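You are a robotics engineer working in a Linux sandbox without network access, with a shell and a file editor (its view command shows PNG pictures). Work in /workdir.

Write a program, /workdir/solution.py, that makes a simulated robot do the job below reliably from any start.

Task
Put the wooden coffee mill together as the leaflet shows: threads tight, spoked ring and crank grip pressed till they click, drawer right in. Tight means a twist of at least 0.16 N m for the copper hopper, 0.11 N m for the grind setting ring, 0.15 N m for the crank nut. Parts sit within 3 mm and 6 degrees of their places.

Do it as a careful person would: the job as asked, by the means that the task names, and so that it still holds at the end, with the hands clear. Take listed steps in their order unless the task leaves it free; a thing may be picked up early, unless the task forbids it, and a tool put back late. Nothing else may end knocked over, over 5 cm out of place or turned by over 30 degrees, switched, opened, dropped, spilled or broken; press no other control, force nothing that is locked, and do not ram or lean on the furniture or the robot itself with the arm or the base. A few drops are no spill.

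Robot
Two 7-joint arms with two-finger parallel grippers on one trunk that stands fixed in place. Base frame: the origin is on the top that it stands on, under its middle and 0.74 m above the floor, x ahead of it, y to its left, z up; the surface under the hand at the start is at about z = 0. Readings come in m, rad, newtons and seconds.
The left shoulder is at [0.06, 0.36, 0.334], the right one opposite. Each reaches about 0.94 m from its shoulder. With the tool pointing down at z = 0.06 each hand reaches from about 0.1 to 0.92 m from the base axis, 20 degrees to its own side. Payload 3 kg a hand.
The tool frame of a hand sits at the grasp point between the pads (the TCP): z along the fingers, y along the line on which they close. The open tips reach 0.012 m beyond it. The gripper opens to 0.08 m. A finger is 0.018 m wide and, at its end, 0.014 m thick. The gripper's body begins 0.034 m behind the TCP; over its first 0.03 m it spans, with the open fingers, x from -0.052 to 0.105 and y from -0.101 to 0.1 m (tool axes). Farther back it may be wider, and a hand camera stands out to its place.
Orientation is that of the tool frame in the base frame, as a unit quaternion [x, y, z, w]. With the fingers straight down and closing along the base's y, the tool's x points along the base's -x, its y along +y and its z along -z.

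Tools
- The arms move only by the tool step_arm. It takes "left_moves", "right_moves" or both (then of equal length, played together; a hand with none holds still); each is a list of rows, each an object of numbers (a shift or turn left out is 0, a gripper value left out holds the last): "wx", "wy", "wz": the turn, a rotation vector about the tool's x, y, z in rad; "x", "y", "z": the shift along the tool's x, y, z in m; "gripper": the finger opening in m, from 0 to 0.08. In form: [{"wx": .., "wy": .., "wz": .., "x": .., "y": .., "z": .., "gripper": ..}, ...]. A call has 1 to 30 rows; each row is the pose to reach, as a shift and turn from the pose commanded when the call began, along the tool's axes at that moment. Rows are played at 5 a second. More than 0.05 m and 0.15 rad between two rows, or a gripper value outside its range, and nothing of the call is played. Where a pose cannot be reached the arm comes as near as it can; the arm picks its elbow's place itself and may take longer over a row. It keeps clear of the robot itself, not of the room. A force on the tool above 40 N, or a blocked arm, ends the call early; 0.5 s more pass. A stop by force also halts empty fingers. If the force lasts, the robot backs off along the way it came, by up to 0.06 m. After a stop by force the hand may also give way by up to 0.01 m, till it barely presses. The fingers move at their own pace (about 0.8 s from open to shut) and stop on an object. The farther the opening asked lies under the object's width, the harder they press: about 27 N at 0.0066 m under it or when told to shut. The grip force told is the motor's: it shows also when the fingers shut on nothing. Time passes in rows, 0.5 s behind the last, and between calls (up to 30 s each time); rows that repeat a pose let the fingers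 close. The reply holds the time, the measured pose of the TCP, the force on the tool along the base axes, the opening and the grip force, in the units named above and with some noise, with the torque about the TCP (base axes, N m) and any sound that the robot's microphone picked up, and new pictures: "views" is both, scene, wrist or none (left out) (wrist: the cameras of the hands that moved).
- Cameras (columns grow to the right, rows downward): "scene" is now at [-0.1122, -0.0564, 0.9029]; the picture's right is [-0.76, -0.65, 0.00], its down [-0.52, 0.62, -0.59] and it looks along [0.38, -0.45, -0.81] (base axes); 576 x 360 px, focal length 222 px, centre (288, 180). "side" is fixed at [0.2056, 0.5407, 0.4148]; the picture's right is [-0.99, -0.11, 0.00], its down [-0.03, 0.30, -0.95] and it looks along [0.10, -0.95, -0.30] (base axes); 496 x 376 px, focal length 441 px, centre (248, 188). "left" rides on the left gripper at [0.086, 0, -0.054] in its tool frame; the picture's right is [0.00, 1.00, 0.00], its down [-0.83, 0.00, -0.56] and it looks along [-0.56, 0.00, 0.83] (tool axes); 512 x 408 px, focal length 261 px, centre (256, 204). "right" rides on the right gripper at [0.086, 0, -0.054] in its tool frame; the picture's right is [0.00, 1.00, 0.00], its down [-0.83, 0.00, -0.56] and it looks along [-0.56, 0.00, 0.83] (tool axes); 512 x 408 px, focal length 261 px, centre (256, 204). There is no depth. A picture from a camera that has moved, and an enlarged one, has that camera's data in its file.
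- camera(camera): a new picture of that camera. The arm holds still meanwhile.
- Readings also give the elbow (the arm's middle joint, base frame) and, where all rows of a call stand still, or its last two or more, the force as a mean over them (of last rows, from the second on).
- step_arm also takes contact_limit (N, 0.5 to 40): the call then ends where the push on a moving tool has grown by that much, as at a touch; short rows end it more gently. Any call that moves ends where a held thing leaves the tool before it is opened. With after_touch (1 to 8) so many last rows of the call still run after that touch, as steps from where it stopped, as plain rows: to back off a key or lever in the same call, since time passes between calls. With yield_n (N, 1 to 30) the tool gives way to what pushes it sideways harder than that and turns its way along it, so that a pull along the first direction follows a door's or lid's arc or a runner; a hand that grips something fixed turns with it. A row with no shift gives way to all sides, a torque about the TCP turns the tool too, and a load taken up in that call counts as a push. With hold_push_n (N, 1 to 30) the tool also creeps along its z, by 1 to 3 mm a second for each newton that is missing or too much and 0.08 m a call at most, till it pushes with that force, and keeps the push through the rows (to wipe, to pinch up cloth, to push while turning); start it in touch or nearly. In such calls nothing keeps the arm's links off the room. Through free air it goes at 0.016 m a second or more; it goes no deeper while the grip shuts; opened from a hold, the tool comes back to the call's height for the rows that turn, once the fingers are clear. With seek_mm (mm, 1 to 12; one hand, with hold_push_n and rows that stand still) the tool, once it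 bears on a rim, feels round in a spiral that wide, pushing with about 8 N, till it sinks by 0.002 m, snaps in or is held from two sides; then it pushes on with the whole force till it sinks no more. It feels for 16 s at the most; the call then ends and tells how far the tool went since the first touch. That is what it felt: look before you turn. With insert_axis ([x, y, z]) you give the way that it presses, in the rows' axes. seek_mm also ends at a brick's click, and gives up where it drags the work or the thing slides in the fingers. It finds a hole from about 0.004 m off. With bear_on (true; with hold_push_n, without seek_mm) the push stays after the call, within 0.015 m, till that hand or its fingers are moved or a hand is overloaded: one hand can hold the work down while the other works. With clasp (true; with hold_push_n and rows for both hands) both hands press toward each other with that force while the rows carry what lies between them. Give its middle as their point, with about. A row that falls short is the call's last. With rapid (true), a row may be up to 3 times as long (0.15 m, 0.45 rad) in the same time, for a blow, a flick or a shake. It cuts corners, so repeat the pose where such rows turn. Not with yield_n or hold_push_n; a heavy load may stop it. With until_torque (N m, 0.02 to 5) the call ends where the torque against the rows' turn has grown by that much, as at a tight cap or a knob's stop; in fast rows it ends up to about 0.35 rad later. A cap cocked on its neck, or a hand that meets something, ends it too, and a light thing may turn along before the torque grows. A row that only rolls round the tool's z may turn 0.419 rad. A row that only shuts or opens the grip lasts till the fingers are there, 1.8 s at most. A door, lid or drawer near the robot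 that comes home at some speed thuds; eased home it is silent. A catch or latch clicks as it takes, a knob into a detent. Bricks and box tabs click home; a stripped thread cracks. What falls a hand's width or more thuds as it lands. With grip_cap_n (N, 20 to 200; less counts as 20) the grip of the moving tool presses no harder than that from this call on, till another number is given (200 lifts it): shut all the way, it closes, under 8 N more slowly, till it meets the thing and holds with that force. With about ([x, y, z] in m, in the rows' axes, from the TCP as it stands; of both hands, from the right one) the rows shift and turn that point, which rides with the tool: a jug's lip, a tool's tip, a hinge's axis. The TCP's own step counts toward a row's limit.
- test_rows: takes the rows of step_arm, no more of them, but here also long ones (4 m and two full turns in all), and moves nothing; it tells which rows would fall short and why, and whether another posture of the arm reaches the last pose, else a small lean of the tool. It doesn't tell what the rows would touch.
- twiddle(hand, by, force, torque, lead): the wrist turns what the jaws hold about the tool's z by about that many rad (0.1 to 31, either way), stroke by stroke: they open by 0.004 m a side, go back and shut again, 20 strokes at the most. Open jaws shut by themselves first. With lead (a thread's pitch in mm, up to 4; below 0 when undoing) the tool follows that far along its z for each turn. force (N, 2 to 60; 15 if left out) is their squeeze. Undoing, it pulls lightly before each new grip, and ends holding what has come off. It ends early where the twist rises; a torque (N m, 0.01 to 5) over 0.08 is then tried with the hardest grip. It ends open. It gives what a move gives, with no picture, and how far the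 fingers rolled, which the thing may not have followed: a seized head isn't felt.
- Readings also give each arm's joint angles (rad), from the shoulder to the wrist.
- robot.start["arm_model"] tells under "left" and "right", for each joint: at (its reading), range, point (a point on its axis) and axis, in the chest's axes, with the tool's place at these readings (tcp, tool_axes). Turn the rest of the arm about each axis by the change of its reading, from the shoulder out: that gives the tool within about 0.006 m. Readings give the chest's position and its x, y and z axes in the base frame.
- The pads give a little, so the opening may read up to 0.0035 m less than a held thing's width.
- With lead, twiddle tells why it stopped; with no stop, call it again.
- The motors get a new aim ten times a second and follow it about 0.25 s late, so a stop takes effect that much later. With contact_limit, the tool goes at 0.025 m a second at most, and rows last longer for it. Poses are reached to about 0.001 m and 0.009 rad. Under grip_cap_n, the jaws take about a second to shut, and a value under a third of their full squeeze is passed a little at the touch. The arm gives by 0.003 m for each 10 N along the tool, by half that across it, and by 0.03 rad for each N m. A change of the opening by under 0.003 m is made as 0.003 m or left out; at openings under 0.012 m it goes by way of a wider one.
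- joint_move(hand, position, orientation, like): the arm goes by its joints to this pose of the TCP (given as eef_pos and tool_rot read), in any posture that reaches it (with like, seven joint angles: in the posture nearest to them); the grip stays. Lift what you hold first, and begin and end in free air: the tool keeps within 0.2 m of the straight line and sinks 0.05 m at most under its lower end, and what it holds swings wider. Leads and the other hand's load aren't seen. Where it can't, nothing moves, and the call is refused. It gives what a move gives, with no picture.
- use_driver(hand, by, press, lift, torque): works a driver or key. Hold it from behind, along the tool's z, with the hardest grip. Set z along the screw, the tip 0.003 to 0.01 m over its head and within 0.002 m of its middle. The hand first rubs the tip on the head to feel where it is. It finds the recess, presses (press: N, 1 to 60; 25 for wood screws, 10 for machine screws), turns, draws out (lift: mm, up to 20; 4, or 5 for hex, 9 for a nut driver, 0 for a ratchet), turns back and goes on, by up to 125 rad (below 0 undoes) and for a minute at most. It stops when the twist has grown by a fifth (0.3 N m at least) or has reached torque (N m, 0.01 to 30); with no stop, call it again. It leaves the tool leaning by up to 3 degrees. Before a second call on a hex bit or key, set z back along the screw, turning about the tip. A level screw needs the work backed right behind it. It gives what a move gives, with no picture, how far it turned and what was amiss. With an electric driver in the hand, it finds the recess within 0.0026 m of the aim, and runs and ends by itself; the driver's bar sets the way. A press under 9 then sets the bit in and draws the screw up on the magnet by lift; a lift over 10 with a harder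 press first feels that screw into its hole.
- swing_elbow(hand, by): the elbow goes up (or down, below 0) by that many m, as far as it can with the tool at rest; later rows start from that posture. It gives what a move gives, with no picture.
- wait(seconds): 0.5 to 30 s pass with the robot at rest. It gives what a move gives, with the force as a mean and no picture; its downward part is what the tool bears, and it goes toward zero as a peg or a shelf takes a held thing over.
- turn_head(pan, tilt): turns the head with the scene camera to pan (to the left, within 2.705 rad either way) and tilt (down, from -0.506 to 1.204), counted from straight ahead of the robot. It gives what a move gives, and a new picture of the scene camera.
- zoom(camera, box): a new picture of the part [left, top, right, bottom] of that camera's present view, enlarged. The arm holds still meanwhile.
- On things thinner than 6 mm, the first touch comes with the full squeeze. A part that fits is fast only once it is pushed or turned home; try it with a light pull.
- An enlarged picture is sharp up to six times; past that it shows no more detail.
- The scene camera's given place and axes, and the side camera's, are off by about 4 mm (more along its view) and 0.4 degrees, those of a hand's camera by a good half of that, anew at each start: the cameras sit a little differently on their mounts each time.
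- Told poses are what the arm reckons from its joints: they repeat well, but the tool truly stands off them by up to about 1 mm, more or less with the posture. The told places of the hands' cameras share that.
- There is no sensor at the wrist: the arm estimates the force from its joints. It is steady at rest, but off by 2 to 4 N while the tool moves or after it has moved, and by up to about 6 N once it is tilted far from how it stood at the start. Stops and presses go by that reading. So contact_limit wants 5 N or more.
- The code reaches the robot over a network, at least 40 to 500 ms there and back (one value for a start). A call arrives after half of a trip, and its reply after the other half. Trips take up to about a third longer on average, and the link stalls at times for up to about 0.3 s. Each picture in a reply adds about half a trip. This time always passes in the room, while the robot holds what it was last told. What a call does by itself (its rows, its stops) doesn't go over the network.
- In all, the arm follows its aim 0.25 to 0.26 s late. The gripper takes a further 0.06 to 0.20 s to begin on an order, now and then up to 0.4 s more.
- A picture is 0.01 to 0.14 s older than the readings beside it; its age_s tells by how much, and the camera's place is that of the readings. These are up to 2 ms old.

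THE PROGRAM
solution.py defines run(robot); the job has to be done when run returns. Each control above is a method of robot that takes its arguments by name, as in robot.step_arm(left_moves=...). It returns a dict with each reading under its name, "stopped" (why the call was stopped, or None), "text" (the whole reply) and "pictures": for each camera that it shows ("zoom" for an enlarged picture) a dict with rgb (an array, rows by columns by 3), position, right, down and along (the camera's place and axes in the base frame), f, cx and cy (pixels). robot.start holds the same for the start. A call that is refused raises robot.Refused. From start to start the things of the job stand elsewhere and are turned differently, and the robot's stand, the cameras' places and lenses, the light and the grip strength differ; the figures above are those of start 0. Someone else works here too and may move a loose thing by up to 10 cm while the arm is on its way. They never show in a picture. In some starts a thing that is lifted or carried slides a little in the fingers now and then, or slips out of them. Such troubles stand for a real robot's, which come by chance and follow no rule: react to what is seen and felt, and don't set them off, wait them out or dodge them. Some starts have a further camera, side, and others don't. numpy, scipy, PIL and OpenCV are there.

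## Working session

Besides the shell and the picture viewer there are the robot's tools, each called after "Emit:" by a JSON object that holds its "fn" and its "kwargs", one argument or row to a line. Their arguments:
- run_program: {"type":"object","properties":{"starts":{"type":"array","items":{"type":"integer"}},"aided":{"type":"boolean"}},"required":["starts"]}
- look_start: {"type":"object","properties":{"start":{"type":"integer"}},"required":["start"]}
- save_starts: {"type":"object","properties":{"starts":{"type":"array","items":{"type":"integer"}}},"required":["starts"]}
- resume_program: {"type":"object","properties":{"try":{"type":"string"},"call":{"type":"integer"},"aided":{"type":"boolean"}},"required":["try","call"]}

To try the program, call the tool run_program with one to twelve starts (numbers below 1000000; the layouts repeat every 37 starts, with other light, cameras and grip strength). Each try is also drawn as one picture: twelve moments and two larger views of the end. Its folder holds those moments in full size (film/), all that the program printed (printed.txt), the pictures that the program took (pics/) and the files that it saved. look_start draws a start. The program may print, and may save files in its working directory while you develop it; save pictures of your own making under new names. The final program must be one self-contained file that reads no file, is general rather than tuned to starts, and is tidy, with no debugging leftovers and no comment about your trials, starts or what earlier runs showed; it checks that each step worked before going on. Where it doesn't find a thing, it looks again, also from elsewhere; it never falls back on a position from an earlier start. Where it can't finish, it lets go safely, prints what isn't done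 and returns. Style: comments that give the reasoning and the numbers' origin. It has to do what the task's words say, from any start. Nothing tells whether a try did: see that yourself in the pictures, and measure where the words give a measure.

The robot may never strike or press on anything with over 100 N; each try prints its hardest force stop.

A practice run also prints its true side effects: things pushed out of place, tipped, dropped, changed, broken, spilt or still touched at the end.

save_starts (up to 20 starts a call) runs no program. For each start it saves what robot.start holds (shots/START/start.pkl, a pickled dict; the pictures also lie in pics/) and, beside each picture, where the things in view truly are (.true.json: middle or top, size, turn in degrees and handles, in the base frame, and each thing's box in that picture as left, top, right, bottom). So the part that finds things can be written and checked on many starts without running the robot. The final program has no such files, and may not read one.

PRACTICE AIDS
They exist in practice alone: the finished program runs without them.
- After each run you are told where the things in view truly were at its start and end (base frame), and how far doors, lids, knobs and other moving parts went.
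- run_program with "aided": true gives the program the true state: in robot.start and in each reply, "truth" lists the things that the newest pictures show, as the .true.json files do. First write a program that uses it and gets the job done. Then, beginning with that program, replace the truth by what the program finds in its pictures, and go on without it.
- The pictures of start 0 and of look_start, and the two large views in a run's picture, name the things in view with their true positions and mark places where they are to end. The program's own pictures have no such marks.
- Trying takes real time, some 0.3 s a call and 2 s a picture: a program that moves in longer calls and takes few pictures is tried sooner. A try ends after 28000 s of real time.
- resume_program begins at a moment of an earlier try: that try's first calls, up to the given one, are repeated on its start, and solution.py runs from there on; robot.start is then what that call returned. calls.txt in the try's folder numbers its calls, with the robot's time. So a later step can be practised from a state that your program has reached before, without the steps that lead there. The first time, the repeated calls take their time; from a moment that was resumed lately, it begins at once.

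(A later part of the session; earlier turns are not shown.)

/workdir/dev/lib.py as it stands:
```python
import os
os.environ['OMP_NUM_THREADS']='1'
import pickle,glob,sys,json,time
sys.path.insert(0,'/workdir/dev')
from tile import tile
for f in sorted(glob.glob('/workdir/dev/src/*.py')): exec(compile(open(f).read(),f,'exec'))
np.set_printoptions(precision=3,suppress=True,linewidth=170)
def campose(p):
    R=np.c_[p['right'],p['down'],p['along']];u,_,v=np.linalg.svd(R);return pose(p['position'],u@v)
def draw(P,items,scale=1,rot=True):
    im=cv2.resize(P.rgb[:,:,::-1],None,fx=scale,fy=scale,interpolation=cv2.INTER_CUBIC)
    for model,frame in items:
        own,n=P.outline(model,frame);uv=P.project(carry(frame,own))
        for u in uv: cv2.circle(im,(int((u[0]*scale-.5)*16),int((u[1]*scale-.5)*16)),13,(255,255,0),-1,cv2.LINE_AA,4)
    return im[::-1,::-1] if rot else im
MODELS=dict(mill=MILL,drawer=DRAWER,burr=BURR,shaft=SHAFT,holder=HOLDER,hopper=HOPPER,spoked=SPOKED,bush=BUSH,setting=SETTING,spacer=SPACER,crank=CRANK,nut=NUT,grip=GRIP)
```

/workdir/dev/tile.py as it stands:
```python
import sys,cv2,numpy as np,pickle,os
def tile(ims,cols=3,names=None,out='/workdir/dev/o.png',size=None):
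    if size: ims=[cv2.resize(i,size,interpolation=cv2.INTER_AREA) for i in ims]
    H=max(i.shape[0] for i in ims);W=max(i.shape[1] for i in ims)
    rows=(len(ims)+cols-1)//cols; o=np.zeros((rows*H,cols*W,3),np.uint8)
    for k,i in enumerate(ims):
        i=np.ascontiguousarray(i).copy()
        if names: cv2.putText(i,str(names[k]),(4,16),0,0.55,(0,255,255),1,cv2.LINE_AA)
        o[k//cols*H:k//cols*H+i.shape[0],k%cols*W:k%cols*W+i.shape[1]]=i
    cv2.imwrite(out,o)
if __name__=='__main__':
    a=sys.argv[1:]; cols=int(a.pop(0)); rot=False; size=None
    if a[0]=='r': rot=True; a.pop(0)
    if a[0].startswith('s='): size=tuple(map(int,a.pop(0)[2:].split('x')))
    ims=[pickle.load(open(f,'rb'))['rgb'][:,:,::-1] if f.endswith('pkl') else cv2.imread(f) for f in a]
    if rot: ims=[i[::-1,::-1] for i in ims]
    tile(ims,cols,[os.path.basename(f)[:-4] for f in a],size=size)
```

View /workdir/dev/o.png

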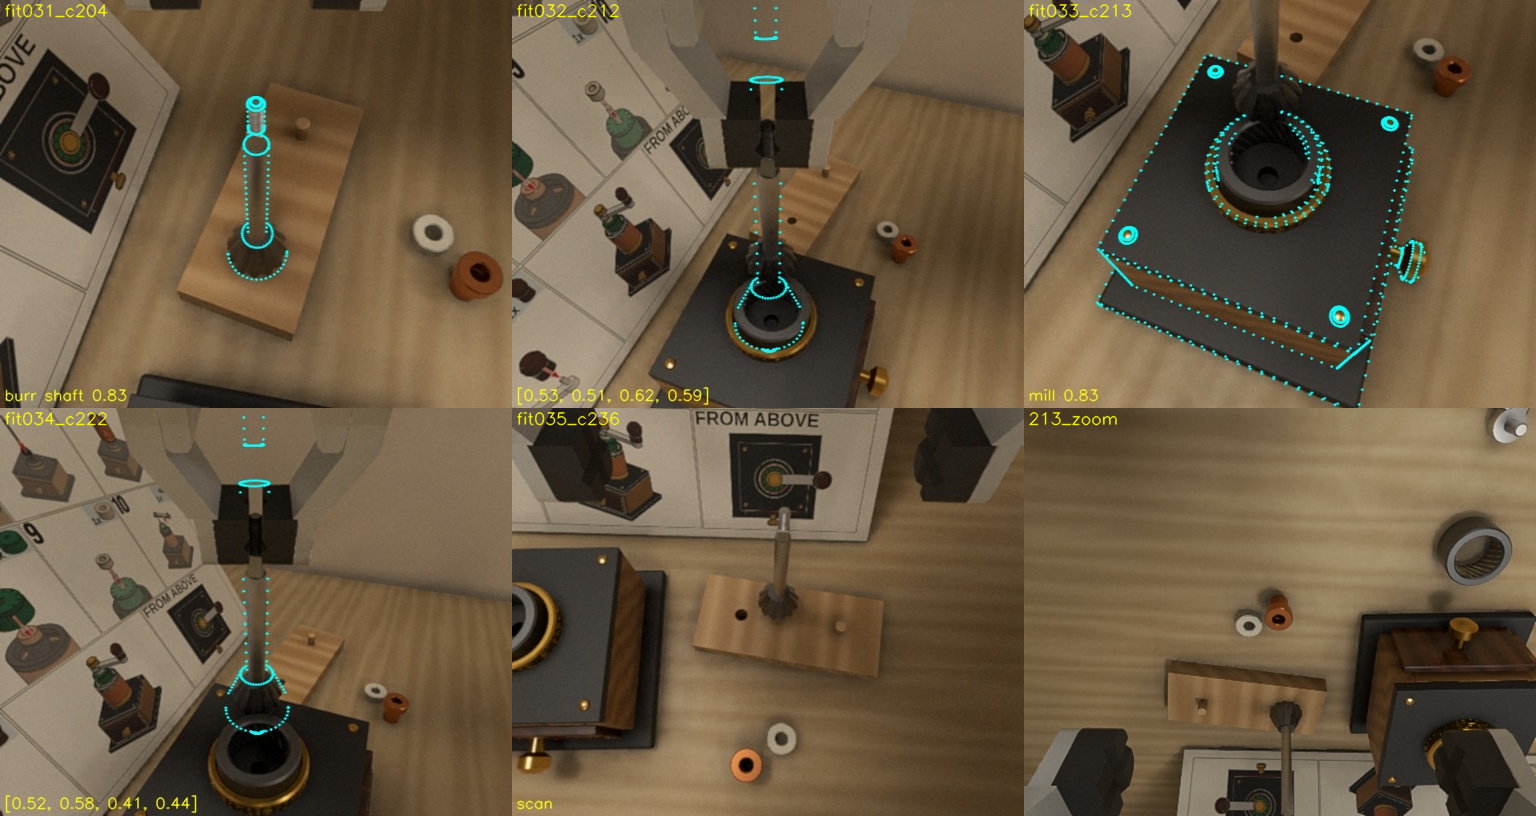

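```bash
cd /workdir; grep -v '^\.\.\.\.' runs/044_start16/printed.txt | sed -E 's/ +/ /g' | grep -E "bush 0\.[1-9]|SURVEY|Trouble" | cut -c1-420 | head -30; grep -v '^\.\.\.\.' runs/044_start16/printed.txt | sed -E 's/ +/ /g' | awk '/screw_on copper/,/nowhere/' | cut -c1-220 | head -20; cat dev/src/45_scan.py
```

```text
[17] scan fit003 None body 0.87 holde 0.89 drawe 0.85 shaft 0.89 hoppe 0.86 ring 0.84 crank 0.85 burr 0.78 ring 0.86 grip 0.75 t84 nut 0.87 bush 0.63 space 0.78 | missing ['crank grip', 'bronze bush'] 223s
[37] scan fit006 right bush 0.59 t79 | missing ['bronze bush'] 28s
[96] scan fit017 right bush 0.58 t79 | missing ['bronze bush'] 17s
Trouble: the bronze bush is nowhere to be seen. Trying again.
[211] scan fit035 None bush 0.62 t79 | missing ['crank grip', 'bronze bush'] 3s
[228] scan fit037 right bush 0.60 | missing ['bronze bush'] 9s
[269] scan fit045 right bush 0.59 t79 | missing ['bronze bush'] 20s
Trouble: the bronze bush is nowhere to be seen. Trying again.
[388] scan fit064 None bush 0.62 | missing ['crank grip', 'bronze bush'] 13s
[402] scan fit065 right grip 0.77 t84 bush 0.47 t79 | missing ['bronze bush'] 29s
[422] scan fit069 right bush 0.79 t79 | missing [] 10s
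[425] SURVEY tape 0.167 head error [-0. 1.12 -0. ] body [ 435. -119.] y-93 t0; holder [ 464. -283.] y-107 t0; drawer [ 293. -355.] y117 t0; burr [ 259. -202.] y0 t0; shaft [ 474. -249.] y-107 t1; hopper [458. 8.] y0 t0; ring [362. 8.] y0 t0; bush [ 496. -314.] y-17 t79; ring [ 259. -129.] y0 t0; spacer [491. 79.] y0 t0; crank [ 190. -103.] y96 t0; nut [ 343. -237.] y0 t0; grip [278. 164.] y-26 t84
Trouble: the drawer slipped out of the fingers. Trying again.
Trouble: the copper hopper slipped out of the fingers. Trying again.
Trouble: the fingers did not close on the copper hopper. Trying again.
[592] scan fit097 None holde 0.94 hoppe 0.76 t90 ring 0.75 crank 0.85 ring 0.86 grip 0.75 t84 nut 0.86 bush 0.62 space 0.78 | missing ['crank grip', 'bronze bush'] 45s
[603] scan fit099 right bush 0.58 t79 | missing ['bronze bush'] 11s
[648] scan fit108 right bush 0.59 t79 | missing ['bronze bush'] 6s
Trouble: the bronze bush is nowhere to be seen. Trying again.
[764] scan fit129 right bush 0.59 t79 | missing ['bronze bush'] 6s
[811] scan fit137 left bush 0.54 t79 | missing ['bronze bush'] 6s
[854] scan fit145 right bush 0.59 t79 | missing ['bronze bush'] 6s
Trouble: the bronze bush is nowhere to be seen. Trying again.
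[985] scan fit167 None holde 0.93 hoppe 0.77 t90 ring 0.74 crank 0.85 ring 0.86 grip 0.78 t84 nut 0.87 bush 0.65 space 0.77 | missing ['crank grip', 'bronze bush'] 21s
[995] scan fit169 right bush 0.59 | missing ['bronze bush'] 8s
[1032] scan fit177 right bush 0.60 t79 | missing ['bronze bush'] 5s
[547] ===== screw_on copper hopper t 1236 real 2769
[547] plan copper hopper right cost 2.4+1.3 w59 pitch 40 skew 0 in way [] uses [('r', 1.3)] 1.6s
[552] fit093 copper hopper at [473.26 22.62 -0.16] yaw 0.0 tilt 0.0 share 0.55 ERR [-5.7 -6.4] along 5.3 side r
[557] joint_move r {} [471.7 24.7 177.2] F [-1.8, -1.4, 0.5] T [0.29, -0.09, -0.22] w 12.5 | stopped (right hand): the held thing left the tool; the commanded pose is now the measured one
Trouble: the copper hopper slipped out of the fingers. Trying again.
[565] scan fit094 left hoppe 0.67 t90 | missing [] 8s
[565] plan copper hopper None uses [('r', 1.1), ('l', 1.3), ('r', 1.2)] 24.5s
[565] move copper hopper left cost 3.0+1.5 w55 pitch 0 skew 0 in way [] [0.42 0.01] -> [0.15 0.05] 1.6s
[569] fit095 copper hopper at [416.52 13.31 29.25] yaw -123.0 tilt 90.0 share 0.89 ERR [-0.5 0.3] along -0.5 side l
Trouble: the fingers did not close on the copper hopper. Trying again.
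[592] fit096 mill at [ 437.61 -118.59 0.22] yaw -92.5 tilt 0.0 share 0.92 ERR [-0.4 -0.6] along -0.4 side s
[592] scan fit097 None holde 0.94 hoppe 0.76 t90 ring 0.75 crank 0.85 ring 0.86 grip 0.75 t84 nut 0.86 bush 0.62 space 0.78 | missing ['crank grip', 'bronze bush'] 45s
[598] scan fit098 right grip 0.78 t84 bush 0.00 | missing ['bronze bush'] 6s
[603] scan fit099 right bush 0.58 t79 | missing ['bronze bush'] 11s
[610] scan fit100 left bush 0.00 | missing ['bronze bush'] 0s
[614] scan fit101 left bush 0.00 | missing ['bronze bush'] 0s
[621] scan fit102 right bush 0.00 | missing ['bronze bush'] 0s
[627] scan fit103 left bush 0.00 | missing ['bronze bush'] 0s
[630] scan fit104 left bush 0.00 | missing ['bronze bush'] 0s
[637] scan fit105 right bush 0.00 | missing ['bronze bush'] 0s


class Scan:
    """A picture that is searched for parts whose place is not known.

    Each part makes a patch of its own tint on the table. The shapes are first laid on these
    patches, and the best of them then on the picture's edges."""

    def __init__(self, picture, robot_balls, blocks, area, tape):
        """blocks: what is known to stand in the view. area: the x and y ranges to be searched."""
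        self.picture, size = picture, picture.size
        rays = picture.rays(np.stack(np.meshgrid(*(np.arange(2, side, 4) for side in size)), -1))
        blind = np.zeros(rays.shape[:2], bool)
        for towards, radius in zip(robot_balls[:, :3] - picture.eye, robot_balls[:, 3]):
            blind |= rays @ towards > np.sqrt(max(towards @ towards - radius ** 2, 0))
        ground = picture.eye[:2] + rays[..., :2] * picture.eye[2] / np.maximum(-rays[..., 2:], 1e-3)
        table = ((ground > np.min(area, 1)) & (ground < np.max(area, 1))).all(-1) & ~blind
        blind, self.bare, near_tape = (
            cv2.resize(mask.astype(np.uint8), tuple(size), interpolation=cv2.INTER_NEAREST)
            for mask in (blind, table, abs(ground[..., 1] - tape) < 0.03))
        picture.blind = blind > 0
        self.cover(blocks)
        # Logarithms against the table's colour take out light and colour cast. Shade is warmer
        # by a fixed share of its darkness; with that taken out too, shadows vanish.
        tone = cv2.GaussianBlur(picture.rgb + np.float32(4), (0, 0), 1.2)
        np.log(tone, out=tone)
        tone -= np.median(tone[::3, ::3][(self.bare > 0)[::3, ::3] | ~self.bare[::3, ::3].any()], 0)
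        light = tone.mean(2)
        red, yellow = (tone[..., k] - tone[..., k + 1] + share * light for k, share in enumerate((0.08, 0.11)))
        del tone
        # The grain of the wood varies twice as much in yellow as in red.
        self.hue, strength = np.arctan2(yellow / 2, red), np.hypot(yellow / 2, red)
        on_tape = (near_tape > 0) & (yellow > 0) & (abs(red + 0.03 * yellow) < 0.04)
        self.strength = strength * ~on_tape
        # Glare and black show no tint; only the shade right under a thing is as dark.
        self.layers = {GLARE: np.clip((picture.rgb[..., 1] - np.float32(235)) / 12, 0, 1),
                       BLACK: np.clip((-0.9 - light) / 0.3, 0, 1) * (strength < 0.25)}
        self.foreign = np.maximum(np.clip(self.strength / 0.04 - 1, 0, 1), self.layers[GLARE])

    def on_level(self, pixel, height):
        ray = self.picture.rays(np.asarray(pixel, float))
        return self.picture.eye + ray * (self.picture.eye[2] - height) / max(-ray[2], 0.05)

    def cover(self, blocks):
        """Takes what these blocks hide out of the search."""
        for block in blocks:
            points = block_corners(block, 2 * MM)
            points = points[(points - self.picture.eye) @ self.picture.camera[:3, 2] > 0.02]
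            if len(points) > 2:
                cv2.fillConvexPoly(self.bare, cv2.convexHull(self.picture.project(points).astype(np.int32)), 0)

    def patches(self, layer):
        """Where a layer is high over more than 5 mm; gaps of that size are closed."""
        grain = self.picture.pixel_size(self.on_level(self.picture.size / 2, 0))
        disc = cv2.getStructuringElement(cv2.MORPH_ELLIPSE, (int(5 * MM / grain) | 1,) * 2)
        closed = cv2.morphologyEx(self.bare * (layer > 0.5), cv2.MORPH_CLOSE, disc)
        return cv2.morphologyEx(closed, cv2.MORPH_OPEN, disc)

    def sees(self, points):
        """Which of these points on the table are seen to be empty."""
        pixels = self.picture.project(points)
        return self.picture.shows(pixels, 10) & self.picture.at(self.bare > self.patches(self.foreign), pixels)

    def likeness(self, model):
        """Per pixel, how well it goes with one of the part's materials (0 to 1)."""
        def layer(hue, spread, least):
            return (np.clip(2 - abs(wrap(self.hue / DEG - hue, 360)) / spread, 0, 1)
                    * np.clip(2 * self.strength / least - 1.5, 0, 1))

        return functools.reduce(np.maximum, (self.layers[material] if material in self.layers else layer(*material)
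                                             for material in MATERIALS[model]))

    def lay_on(self, model, frame, likeness, reach):
        """Shifts a part till its silhouette is full of its tint and has none of it round about.

        Gives the pose, and how far that is so (0 to 1). What is hidden counts for neither."""
        picture, step = self.picture, model.size / 28
        shifts = int(reach / step)
        ticks = np.arange(-24 - shifts, 25 + shifts) * step
        level = carry(frame, model.middle) + np.stack(np.broadcast_arrays(ticks[:, None], ticks, 0), -1)
        pixels = picture.project(level)
        seen = picture.at(self.bare, pixels) * picture.shows(pixels) > 0
        like, foreign = picture.at(likeness, pixels), picture.at(self.foreign, pixels)
        beyond = 2 * level[shifts:shifts + 49, shifts:shifts + 49].reshape(-1, 3) - picture.eye
        inside = hidden(picture.eye, beyond, [(solid, frame) for solid in model.solids]).reshape(49, 49)
        filled = ndimage.binary_fill_holes(inside)
        around = ndimage.binary_dilation(filled, iterations=3) & ~filled
        full, spilt = (cv2.matchTemplate(np.float32(layer), np.float32(mask / max(mask.sum(), 1)), cv2.TM_CCORR)
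                       for layer, mask in ((np.where(seen, like, 0.4), inside),
                                           (np.where(seen, np.maximum(like, foreign / 2), 0.4), around)))
        best = np.unravel_index((full - spilt).argmax(), full.shape)
        return shifted(frame, np.r_[np.array(best) - shifts, 0] * step), (full - spilt)[best]

    def find(self, model, rots):
        """The best (pose, merit) for a part that rests turned in one of these ways."""
        picture, likeness, guesses = self.picture, self.likeness(model), []
        labels = ndimage.label(self.patches(likeness))[0]
        for (rows, columns), rot in itertools.product(ndimage.value_indices(labels, ignore_value=0).values(), rots):
            centre, radius = cv2.minEnclosingCircle(np.float32(np.c_[columns, rows]))
            middle = self.on_level(centre, carry(model.resting(rot), model.middle)[2])
            radius *= picture.pixel_size(middle)
            if radius > 0.25 * model.size:
                # The patch may be a piece of the part, or hold its neighbours as well.
                reach = min(abs(radius - 0.45 * model.size), 0.1) + 0.15 * model.size
                yaws = [0] if model.round and abs(rot[2, 2]) > 0.99 else range(0, 90 if model is MILL else 360, 12)
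                tries = [self.lay_on(model, upright(*middle[:2], 0, yaw * DEG) @ model.resting(rot), likeness, reach)
                         for yaw in yaws]
                guesses += [(*found, len(yaws) > 1) for found in sorted(tries, key=lambda found: -found[1])[:5]]
        found = []
        for frame, score, turns in sorted(guesses, key=lambda guess: -guess[1])[:8]:
            if score > 0.35:
                yaws = np.arange(-8, 9, 2) * DEG if turns else [0]
                near = picture.around(carry(frame, model.middle), 1.4 * model.size + 0.03)
                on_edges, _ = best_turn(near, model, frame, carry(frame, model.middle), yaws,
                                        model.size / 15, model.size / 60)
                frame, share = best_fit(fit(near, model, start, pose(carry(start, model.middle)),
                                            [3 * MM, 3 * MM, 0, 0, 0, 0.1 * turns], max(model.size / 50, MM))
                                        for start in (on_edges, frame))
                # The crank's flat sides mirror the table, so its tint counts less. In doubt, a part stands upright.
                weight, tint = 0.3 if model is CRANK else 0.5, self.lay_on(model, frame, likeness, 0)[1]
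                found.append((frame, share + weight * (tint - share) + 0.025 * (frame[2, 2] - 1)))
        return best_fit(found)
```

```bash
cd /workdir; R=runs/044_start16; python3 dev/tile.py 3 $R/fit006*.jpg $R/fit069*.jpg $R/fit099*.jpg $R/fit093*.jpg $R/fit094*.jpg $R/fit095*.jpg; sed -n '569,576p' $R/calls.txt; grep -n "^HOPPER" -A6 dev/src/20_parts.py; grep -n "^SHAFT" -A9 dev/src/20_parts.py
```

```text
569 1287.0 s zoom
570 1289.6 s step_arm
571 1292.4 s step_arm
572 1293.9 s step_arm
573 1295.3 s step_arm
574 1295.5 s camera
575 1296.0 s camera
576 1298.0 s step_arm
96:HOPPER = Model("copper hopper", [
97-    Lathe([(26, 0), (29.6, 0)] + lid(26, 29.6, 55) + [(26, 29), (18, 21.5), (18, 20.5), (26, 20.5)])])
98-SPOKED = Model("spoked ring", [
99-    Lathe([(22.1, 0), (25.6, 0), (25.6, 5), (28.9, 5), (29.6, 5.7)] + lid(22.1, 29.6, 12)),
100-    Lathe(tube(7.3, 11.6, 3, 20))], [drum(29.6, (0, 12)), drum(11.6, (0, 20))])
101-BUSH = Model("bronze bush", [
102-    Lathe([(4.3, 0), (6.3, 0), (6.9, 0.6), (6.9, 15.2), (9.3, 15.2), (10, 15.9)] + lid(4.3, 10, 23))])
86:SHAFT = Model("burr shaft", [
87-    Lathe([(0, 0), (3.3, 0), (4, 0.7), (4, 14), (13.8, 14), (13.8, 17.7), (6.6, 33.8), (0, 33.8)]),
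88-    Lathe([(0, 33.8), (4, 33.8), (4, 103.5), (0, 103.5)]),
89-    Lathe([(0, 112.5)] + pin(2.45, 112.5, 125, 0.9))],
90-    [drum(14, (0, 34)), drum(4, (0, 125))])
91-SQUARE = Model("shaft's square", [Brick((-2.65, 2.65), (-2.65, 2.65), (103.5, 112.5))], round_=False)
92-HOLDER = Model("shaft holder", [      # its origin is under the hole for the shaft
93-    Brick((-30, 100), (-28, 28), (0, 16.2)),
94-    Lathe([(0, 16.2)] + pin(3.7, 16.2, 28, 0.3), pose((0.07, 0, 0)))],
95-    [box((-30, 100), (-28, 28), (0, 16)), drum(4, (0, 28), 70)], False)
```

View /workdir/dev/o.png

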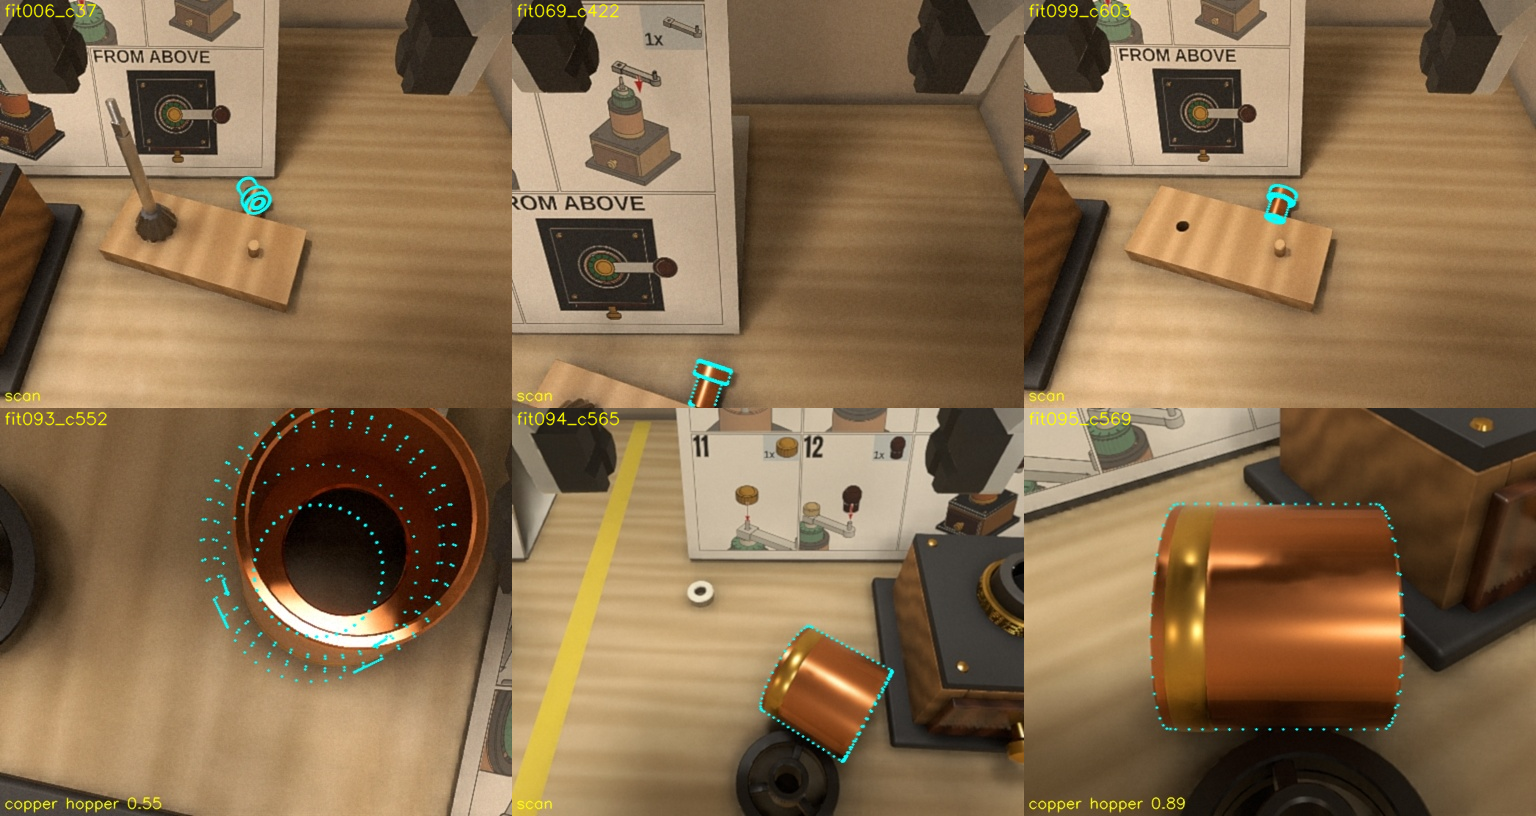

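```bash
cd /workdir; for r in runs/04[2-4]_start*; do echo "$(basename $r): $(grep -E '^Trouble|^Giving' $r/printed.txt | sed -E 's/Trouble: (the )?//; s/\. Trying again\.//; s/\. Not done.*//; s/ out of the fingers//' | uniq -c | sed -E 's/^ +1 //; s/^ +//' | tr '\n' ';' | cut -c1-330)"; done; grep -v '^\.\.\.\.' runs/044_start5/printed.txt | grep SURVEY; cat dev/off.py; cat dev/t19.py
```

```text
042_start0: drawer slipped;fingers did not close on the crank spacer;bronze bush slipped;crank grip is not where it was;
042_start13: no way to bring the drawer;crank grip is not where it was;crank does not point as in the leaflet;
042_start16: 
042_start19: 
042_start20: copper hopper is not where it was;6 hand met something on its way to the crank grip;Giving up: the hand met something on its way to the crank grip;
042_start22: 
042_start26: 
042_start30: copper hopper slipped;no click was heard;6 a catch has sprung open;Giving up: a catch has sprung open;
042_start31: 2 hand met something on its way to the drawer;crank grip is not where it was;
042_start5: 
042_start7: hand met something on its way to the drawer;drawer does not sit in the fingers as it was taken;crank does not go down to its place;crank nut slipped;
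042_start8: 
043_start1: 
043_start16: 
043_start18: no way to bring the drawer;spoked ring slipped;right arm was stopped on its way;crank grip is not where it was;
043_start19: 6 no hand can take the crank spacer to its place;Giving up: no hand can take the crank spacer to its place;
043_start20: 2 mill is not where it was;fingers did not close on the crank spacer;5 crank grip is not seen in its place;
043_start26: mill is not where it was;bronze bush slipped;drawer slipped;drawer caught on its way in;crank slipped;no free way for the right arm;4 right arm was stopped on its way;Giving up: the fingers did not close on the crank;
043_start5: 
043_start8: 
044_start1: fingers did not close on the crank spacer;
044_start16: 2 bronze bush is nowhere to be seen;drawer slipped;copper hopper slipped;fingers did not close on the copper hopper;2 bronze bush is nowhere to be seen;
044_start19: 6 no hand can take the crank spacer to its place;Giving up: no hand can take the crank spacer to its place;
044_start2: drawer slipped;3 drawer caught on its way in;drawer slipped;drawer caught on its way in;Giving up: the drawer caught on its way in;
044_start20: crank's pin is not where it was;
044_start24: no way to bring the drawer;ring burr slipped;fingers did not close on the ring burr;burr shaft does not sit in the fingers as it was taken;5 burr shaft is nowhere to be seen;Giving up: the burr shaft is nowhere to be seen;
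044_start26: bronze bush slipped;2 bronze bush is nowhere to be seen;left arm was stopped on its way;bronze bush is nowhere to be seen;
044_start33: crank grip is not where it was;
044_start36: 6 drawer caught on its way in;Giving up: the drawer caught on its way in;
044_start5: 6 no camera gets a view of the mill;Giving up: no camera gets a view of the mill;
044_start8: crank grip slipped;crank grip is not where it was;
044_start9: crank slipped;crank does not go down to its place;crank grip is not where it was;
[82] SURVEY tape -0.132 head error [-1.59  9.67 -0.  ] body [ 430. -422.] y-81 t0; holder [ 370. -581.] y-81 t0; drawer [ 197. -573.] y-70 t0; burr [ 158. -451.] y0 t0; shaft [ 365. -546.] y-81 t1; hopper [ 445. -246.] y0 t0; ring [ 454. -160.] y0 t0; bush [ 333. -608.] y0 t0; ring [ 334. -252.] y0 t0; spacer [ 270. -196.] y0 t0; crank [ 219. -298.] y121 t0; nut [ 456. -552.] y0 t0; grip [ 222. -134.] y19 t84
# offline harness: a Cell from a start's truth with a kinematic stand-in for the robot
from lib import *
exec(compile(open('/workdir/dev/hooks.py').read(),'hooks','exec'))
LINES={0:-.033,2:-.033,11:-.033,29:-.033,5:-.133,13:-.133,6:.117,9:.117,10:.117,23:.117,35:.117,12:.067,17:.067,18:.067,20:.067,32:.067,33:.067}
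class Mock:
    class Refused(Exception): pass
    def __init__(s,n):
        s.start=pickle.load(open(f'/workdir/shots/{n}/start.pkl','rb'))
        s.start['truth']=[t for cam in('left','right','side','scene') if os.path.exists(f'/workdir/shots/{n}/pics/000_{cam}.true.json') for t in json.load(open(f'/workdir/shots/{n}/pics/000_{cam}.true.json'))['things']]
        s.state={k:v for k,v in s.start.items() if k.startswith(('left_','right_'))}; s.state.update(stopped=None,text='',pictures={}); s.calls=0; s.worst=1
    def arm(s,side): return getattr(s.cell,side)
    def put(s,side,q):
        t=s.arm(side).tool_at(q); s.state.update({side+'_joint angles':list(q),side+'_eef_pos':list(t[:3,3]),side+'_tool_rot':list(Rotation.from_matrix(t[:3,:3]).as_quat())})
    def joint_move(s,hand,position,orientation,like): s.put(hand,np.array(like)); return dict(s.state)
    def wait(s,seconds): return dict(s.state)
    def step_arm(s,**kw):
        for side in('left','right'):
            rows=kw.get(side+'_moves')
            if not rows: continue
            a=s.arm(side); assert len(rows)<=30
            tools=[a.command@pose([r.get(k,0) for k in 'xyz'],Rotation.from_rotvec([r.get('w'+k,0) for k in 'xyz']).as_matrix()) for r in rows]
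            fine=[t for p,q in zip([a.command]+tools,tools) for t in between(p,q,.012,.06)]
            way,good=a.follow(a.joints,fine)
            gap=a.link_gap(way[:,0],s.cell.blocks(),a.other.joints,a.width).min()
            if not good[0] or gap<.004: say('!!! MOCK bad line',side,good[0],'gap %.3f'%gap,tools[-1][:3,3],traceback.extract_stack(limit=7)[0].name,traceback.extract_stack(limit=6)[0].name,traceback.extract_stack(limit=5)[0].name)
            s.put(side,way[-1,0])
            for r in rows:
                if 'gripper' in r: s.state[side+'_width']=r['gripper'] if r['gripper']>0 else getattr(a,'mock_width',0)
        return dict(s.state)
EXTRA={8:{BUSH:(.385,-.239,0,0)}}
def cell_of(n,seed=0):
    DEV.truth.clear(); DEV.__dict__.pop('filter',None); r=Mock(n); c=Cell(r); r.cell=c; j=Job(c); note_truth(r.start)
    rng=np.random.default_rng(seed+n)
    fx,fy=getattr(DEV,'filter',(.44,LINES.get(n,.167)+.083))[:2]; tape=fy-.083
    for m,t in DEV.truth.items():
        if m=='leaflet': continue
        th=c.things[m]; th.frame=true_frame(m,t)
        if m is not SHAFT: th.frame[2,3]=0
        if t['tilt']>30 and m.round: th.frame=upright(*t['centre'][:2],0,(t['yaw']+rng.choice((-90,90)))*DEG)@m.resting(m.on_side)
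    if n==8: c.things[BUSH].frame=upright(.385,-.239)
    if n==13: c.things[HOLDER].frame=upright(*c.things[SHAFT].frame[:2,3],0,-np.pi/2)
    if n==30: c.things[NUT].frame=upright(.2,-.1)
    t=DEV.truth.get('leaflet') or dict(centre=(.622,-.396),yaw=-90)
    if t['centre'][1]>tape: t=dict(centre=(.622,tape-.27),yaw=-90)
    j.furnish(tape,[upright(t['centre'][0]-.094,t['centre'][1],0,(t['yaw']+90)*DEG),upright(fx+.09,tape+.268)])
    for a in c.arms: r.put(a.side,REST); a.command=a.tool
    c.reply=dict(r.state); 
    for a in c.arms: a.command=a.tool
    return c,j
from off import *
for n in map(int,sys.argv[1:]):
    c,j=cell_of(n); out=[]; t0=time.time()
    grown=[round_block(c.mill.frame,0.074,(0,0.07)),round_block(c.mill.frame,0.03,(0,0.185))]
    for th in c.loose():
        if th.model is not DRAWER and norm((th.middle-c.mill.middle)[:2])<.2:
            c.fixtures+=grown
            free=any(j.best_grasp(a,th,th.frame,h,True) for h in HOLDS[th.model]+SPARE_HOLDS.get(th.model,[]) for a in c.arms)
            del c.fixtures[-2:]
            if not free: out.append((str(th),th.middle[:2].round(3),bool(th.lies),any(j.best_grasp(a,th,th.frame,h,True) for h in HOLDS[th.model]+SPARE_HOLDS.get(th.model,[]) for a in c.arms)))
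    print(n,c.mill.middle[:2],out,'%.0fs'%(time.time()-t0),flush=True)
```

```bash
cd /workdir; grep -v '^\.\.\.\.' runs/044_start19/printed.txt | sed -E 's/ +/ /g' | grep -E "leaflet|SURVEY|move |spacer|mill at" | cut -c1-400 | head -30; grep -v '^\.\.\.\.' runs/044_start26/printed.txt | sed -E 's/ +/ /g' | grep -vE "bush 0.00 \| missing" | cut -c1-230 | head -50
```

```text
[5] fit001 leaflet at [ 517.33 -124.63 0. ] yaw 0.2 tilt 0.0 share 0.99 
[5] fit002 leaflet at [517.52 429.13 0. ] yaw -0.5 tilt 0.0 share 0.94 
[26] fit004 mill at [ 398.99 -125.82 0.05] yaw 90.2 tilt 0.0 share 0.91 ERR [-1. -0.8] along -1.0 side r
[37] fit007 mill at [ 399.27 -125.83 -0.05] yaw 90.3 tilt 0.0 share 0.90 ERR [-0.7 -0.8] along -0.7 side r
[37] SURVEY tape 0.164 head error [8.91 3.5 0. ] body [ 399. -126.] y-90 t0; holder [ 468. -308.] y-88 t0; drawer [ 231. -240.] y-81 t0; burr [ 213. -128.] y0 t0; shaft [ 467. -272.] y-88 t1; hopper [303. 99.] y0 t0; ring [467. 139.] y0 t0; bush [ 512. -381.] y0 t0; ring [ 282. -115.] y0 t0; spacer [ 502. -177.] y0 t0; crank [ 145. -102.] y-80 t0; nut [456. -3.] y0 t0; grip [205. 112.] y35 t84
[37] move ring burr left cost 1.0+0.8 w42 pitch 0 skew 0 in way [] [ 0.21 -0.13] -> [0.29 0. ] 37.7s
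[58] move grind setting ring left cost 1.0+0.6 w40 pitch 0 skew 0 in way [] [ 0.28 -0.11] -> [0.39 0.06] 17.1s
[79] fit014 mill at [ 399.69 -125.91 0.05] yaw -89.6 tilt 0.0 share 0.92 ERR [-0.3 -0.9] along -0.3 side l
[99] fit019 mill at [ 399.5 -125.78 0.06] yaw -89.6 tilt 0.0 share 0.86 ERR [-0.5 -0.8] along -0.5 side l
[114] fit020 mill at [ 399.9 -125.57 0.09] yaw -89.7 tilt 0.0 share 0.89 ERR [-1.1 -0.6] along -1.1 side r
[115] move crank spacer None [ 0.5 -0.18] -> None 165.8s
[128] fit024 mill at [ 401.16 -125.67 0.65] yaw -89.8 tilt 0.0 share 0.82 ERR [ 0.2 -0.7] along 0.4 side r
[150] fit027 mill at [ 400.66 -125.02 -0.01] yaw -89.6 tilt 0.0 share 0.82 ERR [-0.3 -0. ] along 0.0 side l
[168] fit030 mill at [ 400.39 -126.29 0.08] yaw -89.6 tilt 0.0 share 0.83 ERR [-0.6 -1.3] along 1.4 side l
[224] fit031 mill at [ 400.11 -126.34 -0.06] yaw -95.4 tilt 0.0 share 0.87 ERR [-0.9 -0.3] along -0.9 side l
[240] fit035 mill at [ 400.54 -124.82 0.13] yaw -95.4 tilt 0.0 share 0.85 ERR [-0.5 1.2] along 0.9 side r
[265] fit038 mill at [ 398.82 -125.82 0.46] yaw -95.5 tilt 0.0 share 0.84 ERR [-2.2 0.2] along -2.2 side r
[289] fit042 mill at [ 400.89 -125.66 0.16] yaw -95.5 tilt 0.0 share 0.84 ERR [-0.1 0.3] along -0.3 side l
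[305] fit044 mill at [ 400.12 -126.33 -0.01] yaw -95.4 tilt 0.0 share 0.86 ERR [-0.9 -0.3] along -0.9 side l
[306] ===== put_on crank spacer t 866 real 1656
[306] plan crank spacer None uses [('l', 1.3), ('r', 1.5), ('l', 1.5)] 8.4s
[306] move crank spacer None [ 0.5 -0.18] -> None 172.7s
Trouble: no hand can take the crank spacer to its place. Trying again.
[308] plan crank spacer None uses [('l', 1.3), ('r', 1.5), ('l', 1.5)] 20.9s
[308] move crank spacer None [ 0.5 -0.18] -> None 162.5s
Trouble: no hand can take the crank spacer to its place. Trying again.
[321] fit046 mill at [ 399.31 -125.3 -0.17] yaw -95.5 tilt 0.0 share 0.90 ERR [-1.7 0.7] along -1.8 side s
[321] scan fit047 None holde 0.96 crank 0.88 grip 0.78 t84 nut 0.91 space 0.19 | missing ['crank grip', 'crank spacer'] 23s
[327] scan fit048 right grip 0.80 t84 space 0.00 | missing ['crank spacer'] 12s
[331] plan crank spacer None uses [('r', 1.3), ('l', 1.5), ('r', 1.3)] 17.6s
[0] ===== survey t 0 real 0
[4] fit001 leaflet at [ 469.34 -151.63 0. ] yaw -3.6 tilt 0.0 share 0.97 
[4] fit002 leaflet at [477.03 431.56 0. ] yaw 0.1 tilt 0.0 share 0.97 
[13] scan fit003 None body 0.92 holde 0.92 drawe 0.80 shaft 0.88 hoppe 0.89 ring 0.80 crank 0.80 burr 0.80 ring 0.87 grip 0.81 t84 nut 0.86 bush 0.87 space 0.82 | missing ['crank grip', 'bronze bush'] 221s
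[17] calibrated left [ 1.2 -0.79 0.09] [1.71 2.02 1.34]
[21] calibrated right [-0.32 -0.51 -3.56] [ 0.68 -0.78 -0.2 ]
[25] fit004 mill at [ 355.45 -111.88 -0.02] yaw 70.0 tilt 0.0 share 0.83 ERR [0.5 0.1] along 0.5 side l
[41] scan fit006 left bush 0.96 | missing [] 27s
[44] fit007 mill at [ 355.83 -112.02 0.05] yaw 69.9 tilt 0.0 share 0.84 ERR [ 0.8 -0. ] along 0.8 side l
[47] fit008 mill at [ 355.39 -112.11 -0.08] yaw 69.9 tilt 0.0 share 0.95 ERR [ 0.4 -0.1] along 0.0 side l
[50] fit009 mill at [ 355.62 -112.03 -0.03] yaw 70.0 tilt 0.0 share 0.91 ERR [ 0.6 -0. ] along -0.2 side l
[53] fit010 mill at [ 355.33 -111.73 -0.05] yaw 69.9 tilt 0.0 share 0.88 ERR [0.3 0.3] along -0.2 side l
[53] SURVEY tape 0.165 head error [ 0.65 3.38 -0. ] body [ 355. -112.] y-20 t0; holder [ 354. -319.] y-93 t0; drawer [ 162. -176.] y-7 t0; burr [ 265. -333.] y0 t0; shaft [ 355. -284.] y-93 t0; hopper [305. 111.] y0 t0; ring [445.
[53] ===== start_drawer drawer t 108 real 407
[57] fit011 mill body at [ 355.37 -111.88 -0.23] yaw -20.0 tilt 0.0 share 0.91 ERR [0.4 0.1] along -0.3 side l
[65] fit012 mill at [ 355.01 -111.79 0.07] yaw -38.0 tilt 0.0 share 0.63 ERR [0. 0.2] along 0.1 side l
[65] fit013 mill at [ 354.9 -111.71 -0.09] yaw -33.2 tilt 0.0 share 0.90 ERR [-0.1 0.3] along 0.3 side l
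[68] fit014 mill body at [ 355.04 -111.76 -0.19] yaw -33.2 tilt 0.0 share 0.89 ERR [0. 0.2] along 0.1 side l
[76] fit015 mill at [ 355.04 -111.66 -0.07] yaw -50.7 tilt 0.0 share 0.64 ERR [0. 0.3] along 0.3 side l
[76] fit016 mill at [ 354.99 -111.57 -0.18] yaw -46.1 tilt 0.0 share 0.90 ERR [-0. 0.4] along 0.4 side l
[76] plan drawer None uses [('l', 3.9), ('l', 5.8), ('l', 4.3)] 12.7s
[76] move drawer left cost 2.5+1.2 w4 pitch 0 skew 0 in way [] [ 0.16 -0.18] -> [ 0.13 -0.07] 17.0s
[80] fit017 drawer at [ 161.17 -175.77 -0.12] yaw -6.7 tilt 0.0 share 0.85 ERR [0.1 1. ] along 1.0 side l
[80] fit018 drawer at [ 161.67 -173.11 0.11] yaw -6.3 tilt 0.0 share 0.63 ERR [0.7 3.7] along 3.7 side l
[80] fit019 drawer at [ 160.94 -178.94 -0.14] yaw -6.5 tilt 0.0 share 0.66 ERR [-0.1 -2.1] along -2.1 side l
[90] fit020 in hand moved [ 0.08 -0.01 0.05] [ 0.07 0.08 -0.06] [0.76, 0.76, 0.8, 0.67]
[92] step_arm l {'contact_limit': 7.0} [130.5 -72.1 28.6] F [0.7, -0.1, 1.6] T [0.41, 0.05, -0.29] w 3.8 | stopped in row 12 (left hand): touch
[93] step_arm l {'contact_limit': 7.0} [130.4 -72.4 28.6] F [0.1, 0.8, 1.4] T [0.35, 0.06, -0.35] w 3.8 | stopped in row 2 (left hand): touch
[97] fit021 drawer at [ 119.8 -114.57 -0.41] yaw 40.4 tilt 0.0 share 0.84 ERR [-0.1 0.3] along 0.3 side l
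[97] fit022 drawer at [ 117.89 -112.25 -0.22] yaw 40.3 tilt 0.0 share 0.56 ERR [-2. 2.6] along 3.3 side l
[97] fit023 drawer at [ 121.33 -116.39 -0.32] yaw 40.3 tilt 0.0 share 0.67 ERR [ 1.5 -1.5] along -2.1 side l
[97] plan drawer left cost 5.3+3.9 w74 pitch 15 skew 0 in way ['bronze bush'] uses [('l', 3.9), ('l', 4.2), ('l', 5.7)] 21.4s
[97] move bronze bush left cost 1.2+1.1 w20 pitch 20 skew 0 in way [] [ 0.28 -0.26] -> [0.27 0.01] 20.3s
[102] fit024 bronze bush at [ 281.11 -254.88 0.01] yaw 0.0 tilt 0.0 share 0.96 ERR [0.1 0.1] along 0.1 side l
[108] joint_move l {} [ 344.7 -155.4 187.6] F [2.7, 2.1, 0.0] T [0.09, 0.39, -0.41] w 0.0 | heard: thud / stopped (left hand): the held thing left the tool; the commanded pose is now the measured one
Trouble: the bronze bush slipped out of the fingers. Trying again.
Trouble: the bronze bush is nowhere to be seen. Trying again.
[334] fit060 mill at [ 354.7 -111.76 -0.32] yaw -46.0 tilt 0.0 share 0.92 ERR [-0.3 0.2] along -0.3 side s
[334] scan fit061 None holde 0.90 drawe 0.68 shaft 0.88 hoppe 0.90 ring 0.78 crank 0.82 burr 0.81 ring 0.87 grip 0.83 t84 nut 0.86 bush 0.00 space 0.80 | missing ['crank grip', 'bronze bush'] 66s
Trouble: the bronze bush is nowhere to be seen. Trying again.
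[566] step_arm l {} [ 98.1 -118.1 195.9] F [0.2, -0.6, -0.3] T [0.28, 0.26, -0.23] w 80.2 | left hand out of reach, approached as far as the arm can: row 1 (row 1: the arm would meet the other arm; short by 0.011 m and 0.07 rad)
Trouble: the left arm was stopped on its way. Trying again.
[584] fit102 mill at [ 355.38 -111.56 -0.44] yaw -46.0 tilt 0.0 share 0.93 ERR [0.4 0.4] along 0.4 side s
[584] scan fit103 None holde 0.91 drawe 0.75 shaft 0.87 hoppe 0.89 ring 0.80 crank 0.83 burr 0.80 ring 0.88 grip 0.82 t84 nut 0.85 bush 0.00 space 0.78 | missing ['crank grip', 'bronze bush'] 17s
Trouble: the bronze bush is nowhere to be seen. Trying again.
Traceback (most recent call last):
 File "solution.py", line 2613, in persist
 self.free_hands()
 ~~~~~~~~~~~~~~~^^
 File "solution.py", line 2779, in free_hands
```

```bash
cd /workdir; R=runs/044_start19; python3 dev/tile.py 2 $R/film/*.png 2>/dev/null; ls $R/film | head -20; ls $R/*.jpg | tail -22 | tr '\n' ' '
```

```text
00_0s.png
01_60s.png
02_121s.png
03_166s.png
04_237s.png
05_350s.png
06_496s.png
07_684s.png
08_934s.png
09_1038s.png
10_1140s.png
11_1217s.png
runs/044_start19/fit036_c255.jpg runs/044_start19/fit037_c264.jpg runs/044_start19/fit038_c265.jpg runs/044_start19/fit039_c266.jpg runs/044_start19/fit040_c279.jpg runs/044_start19/fit041_c288.jpg runs/044_start19/fit042_c289.jpg runs/044_start19/fit043_c290.jpg runs/044_start19/fit044_c305.jpg runs/044_start19/fit045_c306.jpg runs/044_start19/fit046_c321.jpg runs/044_start19/fit047_c321.jpg runs/044_start19/fit048_c327.jpg runs/044_start19/fit049_c331.jpg runs/044_start19/fit050_c348.jpg runs/044_start19/fit051_c348.jpg runs/044_start19/fit052_c353.jpg runs/044_start19/fit053_c357.jpg runs/044_start19/fit054_c374.jpg runs/044_start19/fit055_c374.jpg runs/044_start19/fit056_c379.jpg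 runs/044_start19/fit057_c383.jpg 
```

```bash
cd /workdir; R=runs/044_start26; ls $R | grep -v fit | tr '\n' ' '; tail -12 $R/printed.txt | grep -v '^\.\.\.' | cut -c1-200; python3 dev/tile.py 2 $R/fit061*.jpg $R/fit025*.jpg runs/044_start19/fit048_c327.jpg runs/044_start19/fit049_c331.jpg
```

```text
pics printed.txt solution.py   File "solution.py", line 2613, in persist
    self.free_hands()
    ~~~~~~~~~~~~~~~^^
  File "solution.py", line 2779, in free_hands
    s.cell.call('camera',camera='scene')
    ~~~~~~~~~~~^^^^^^^^^^^^^^^^^^^^^^^^^
  File "solution.py", line 2773, in call2
    if time.time()-DEV.t0>LIMIT: raise RuntimeError('dev time limit')
                                 ^^^^^^^^^^^^^^^^^^^^^^^^^^^^^^^^^^^^
RuntimeError: dev time limit
[696] END real 5601 cpu 2965 MB 378
```

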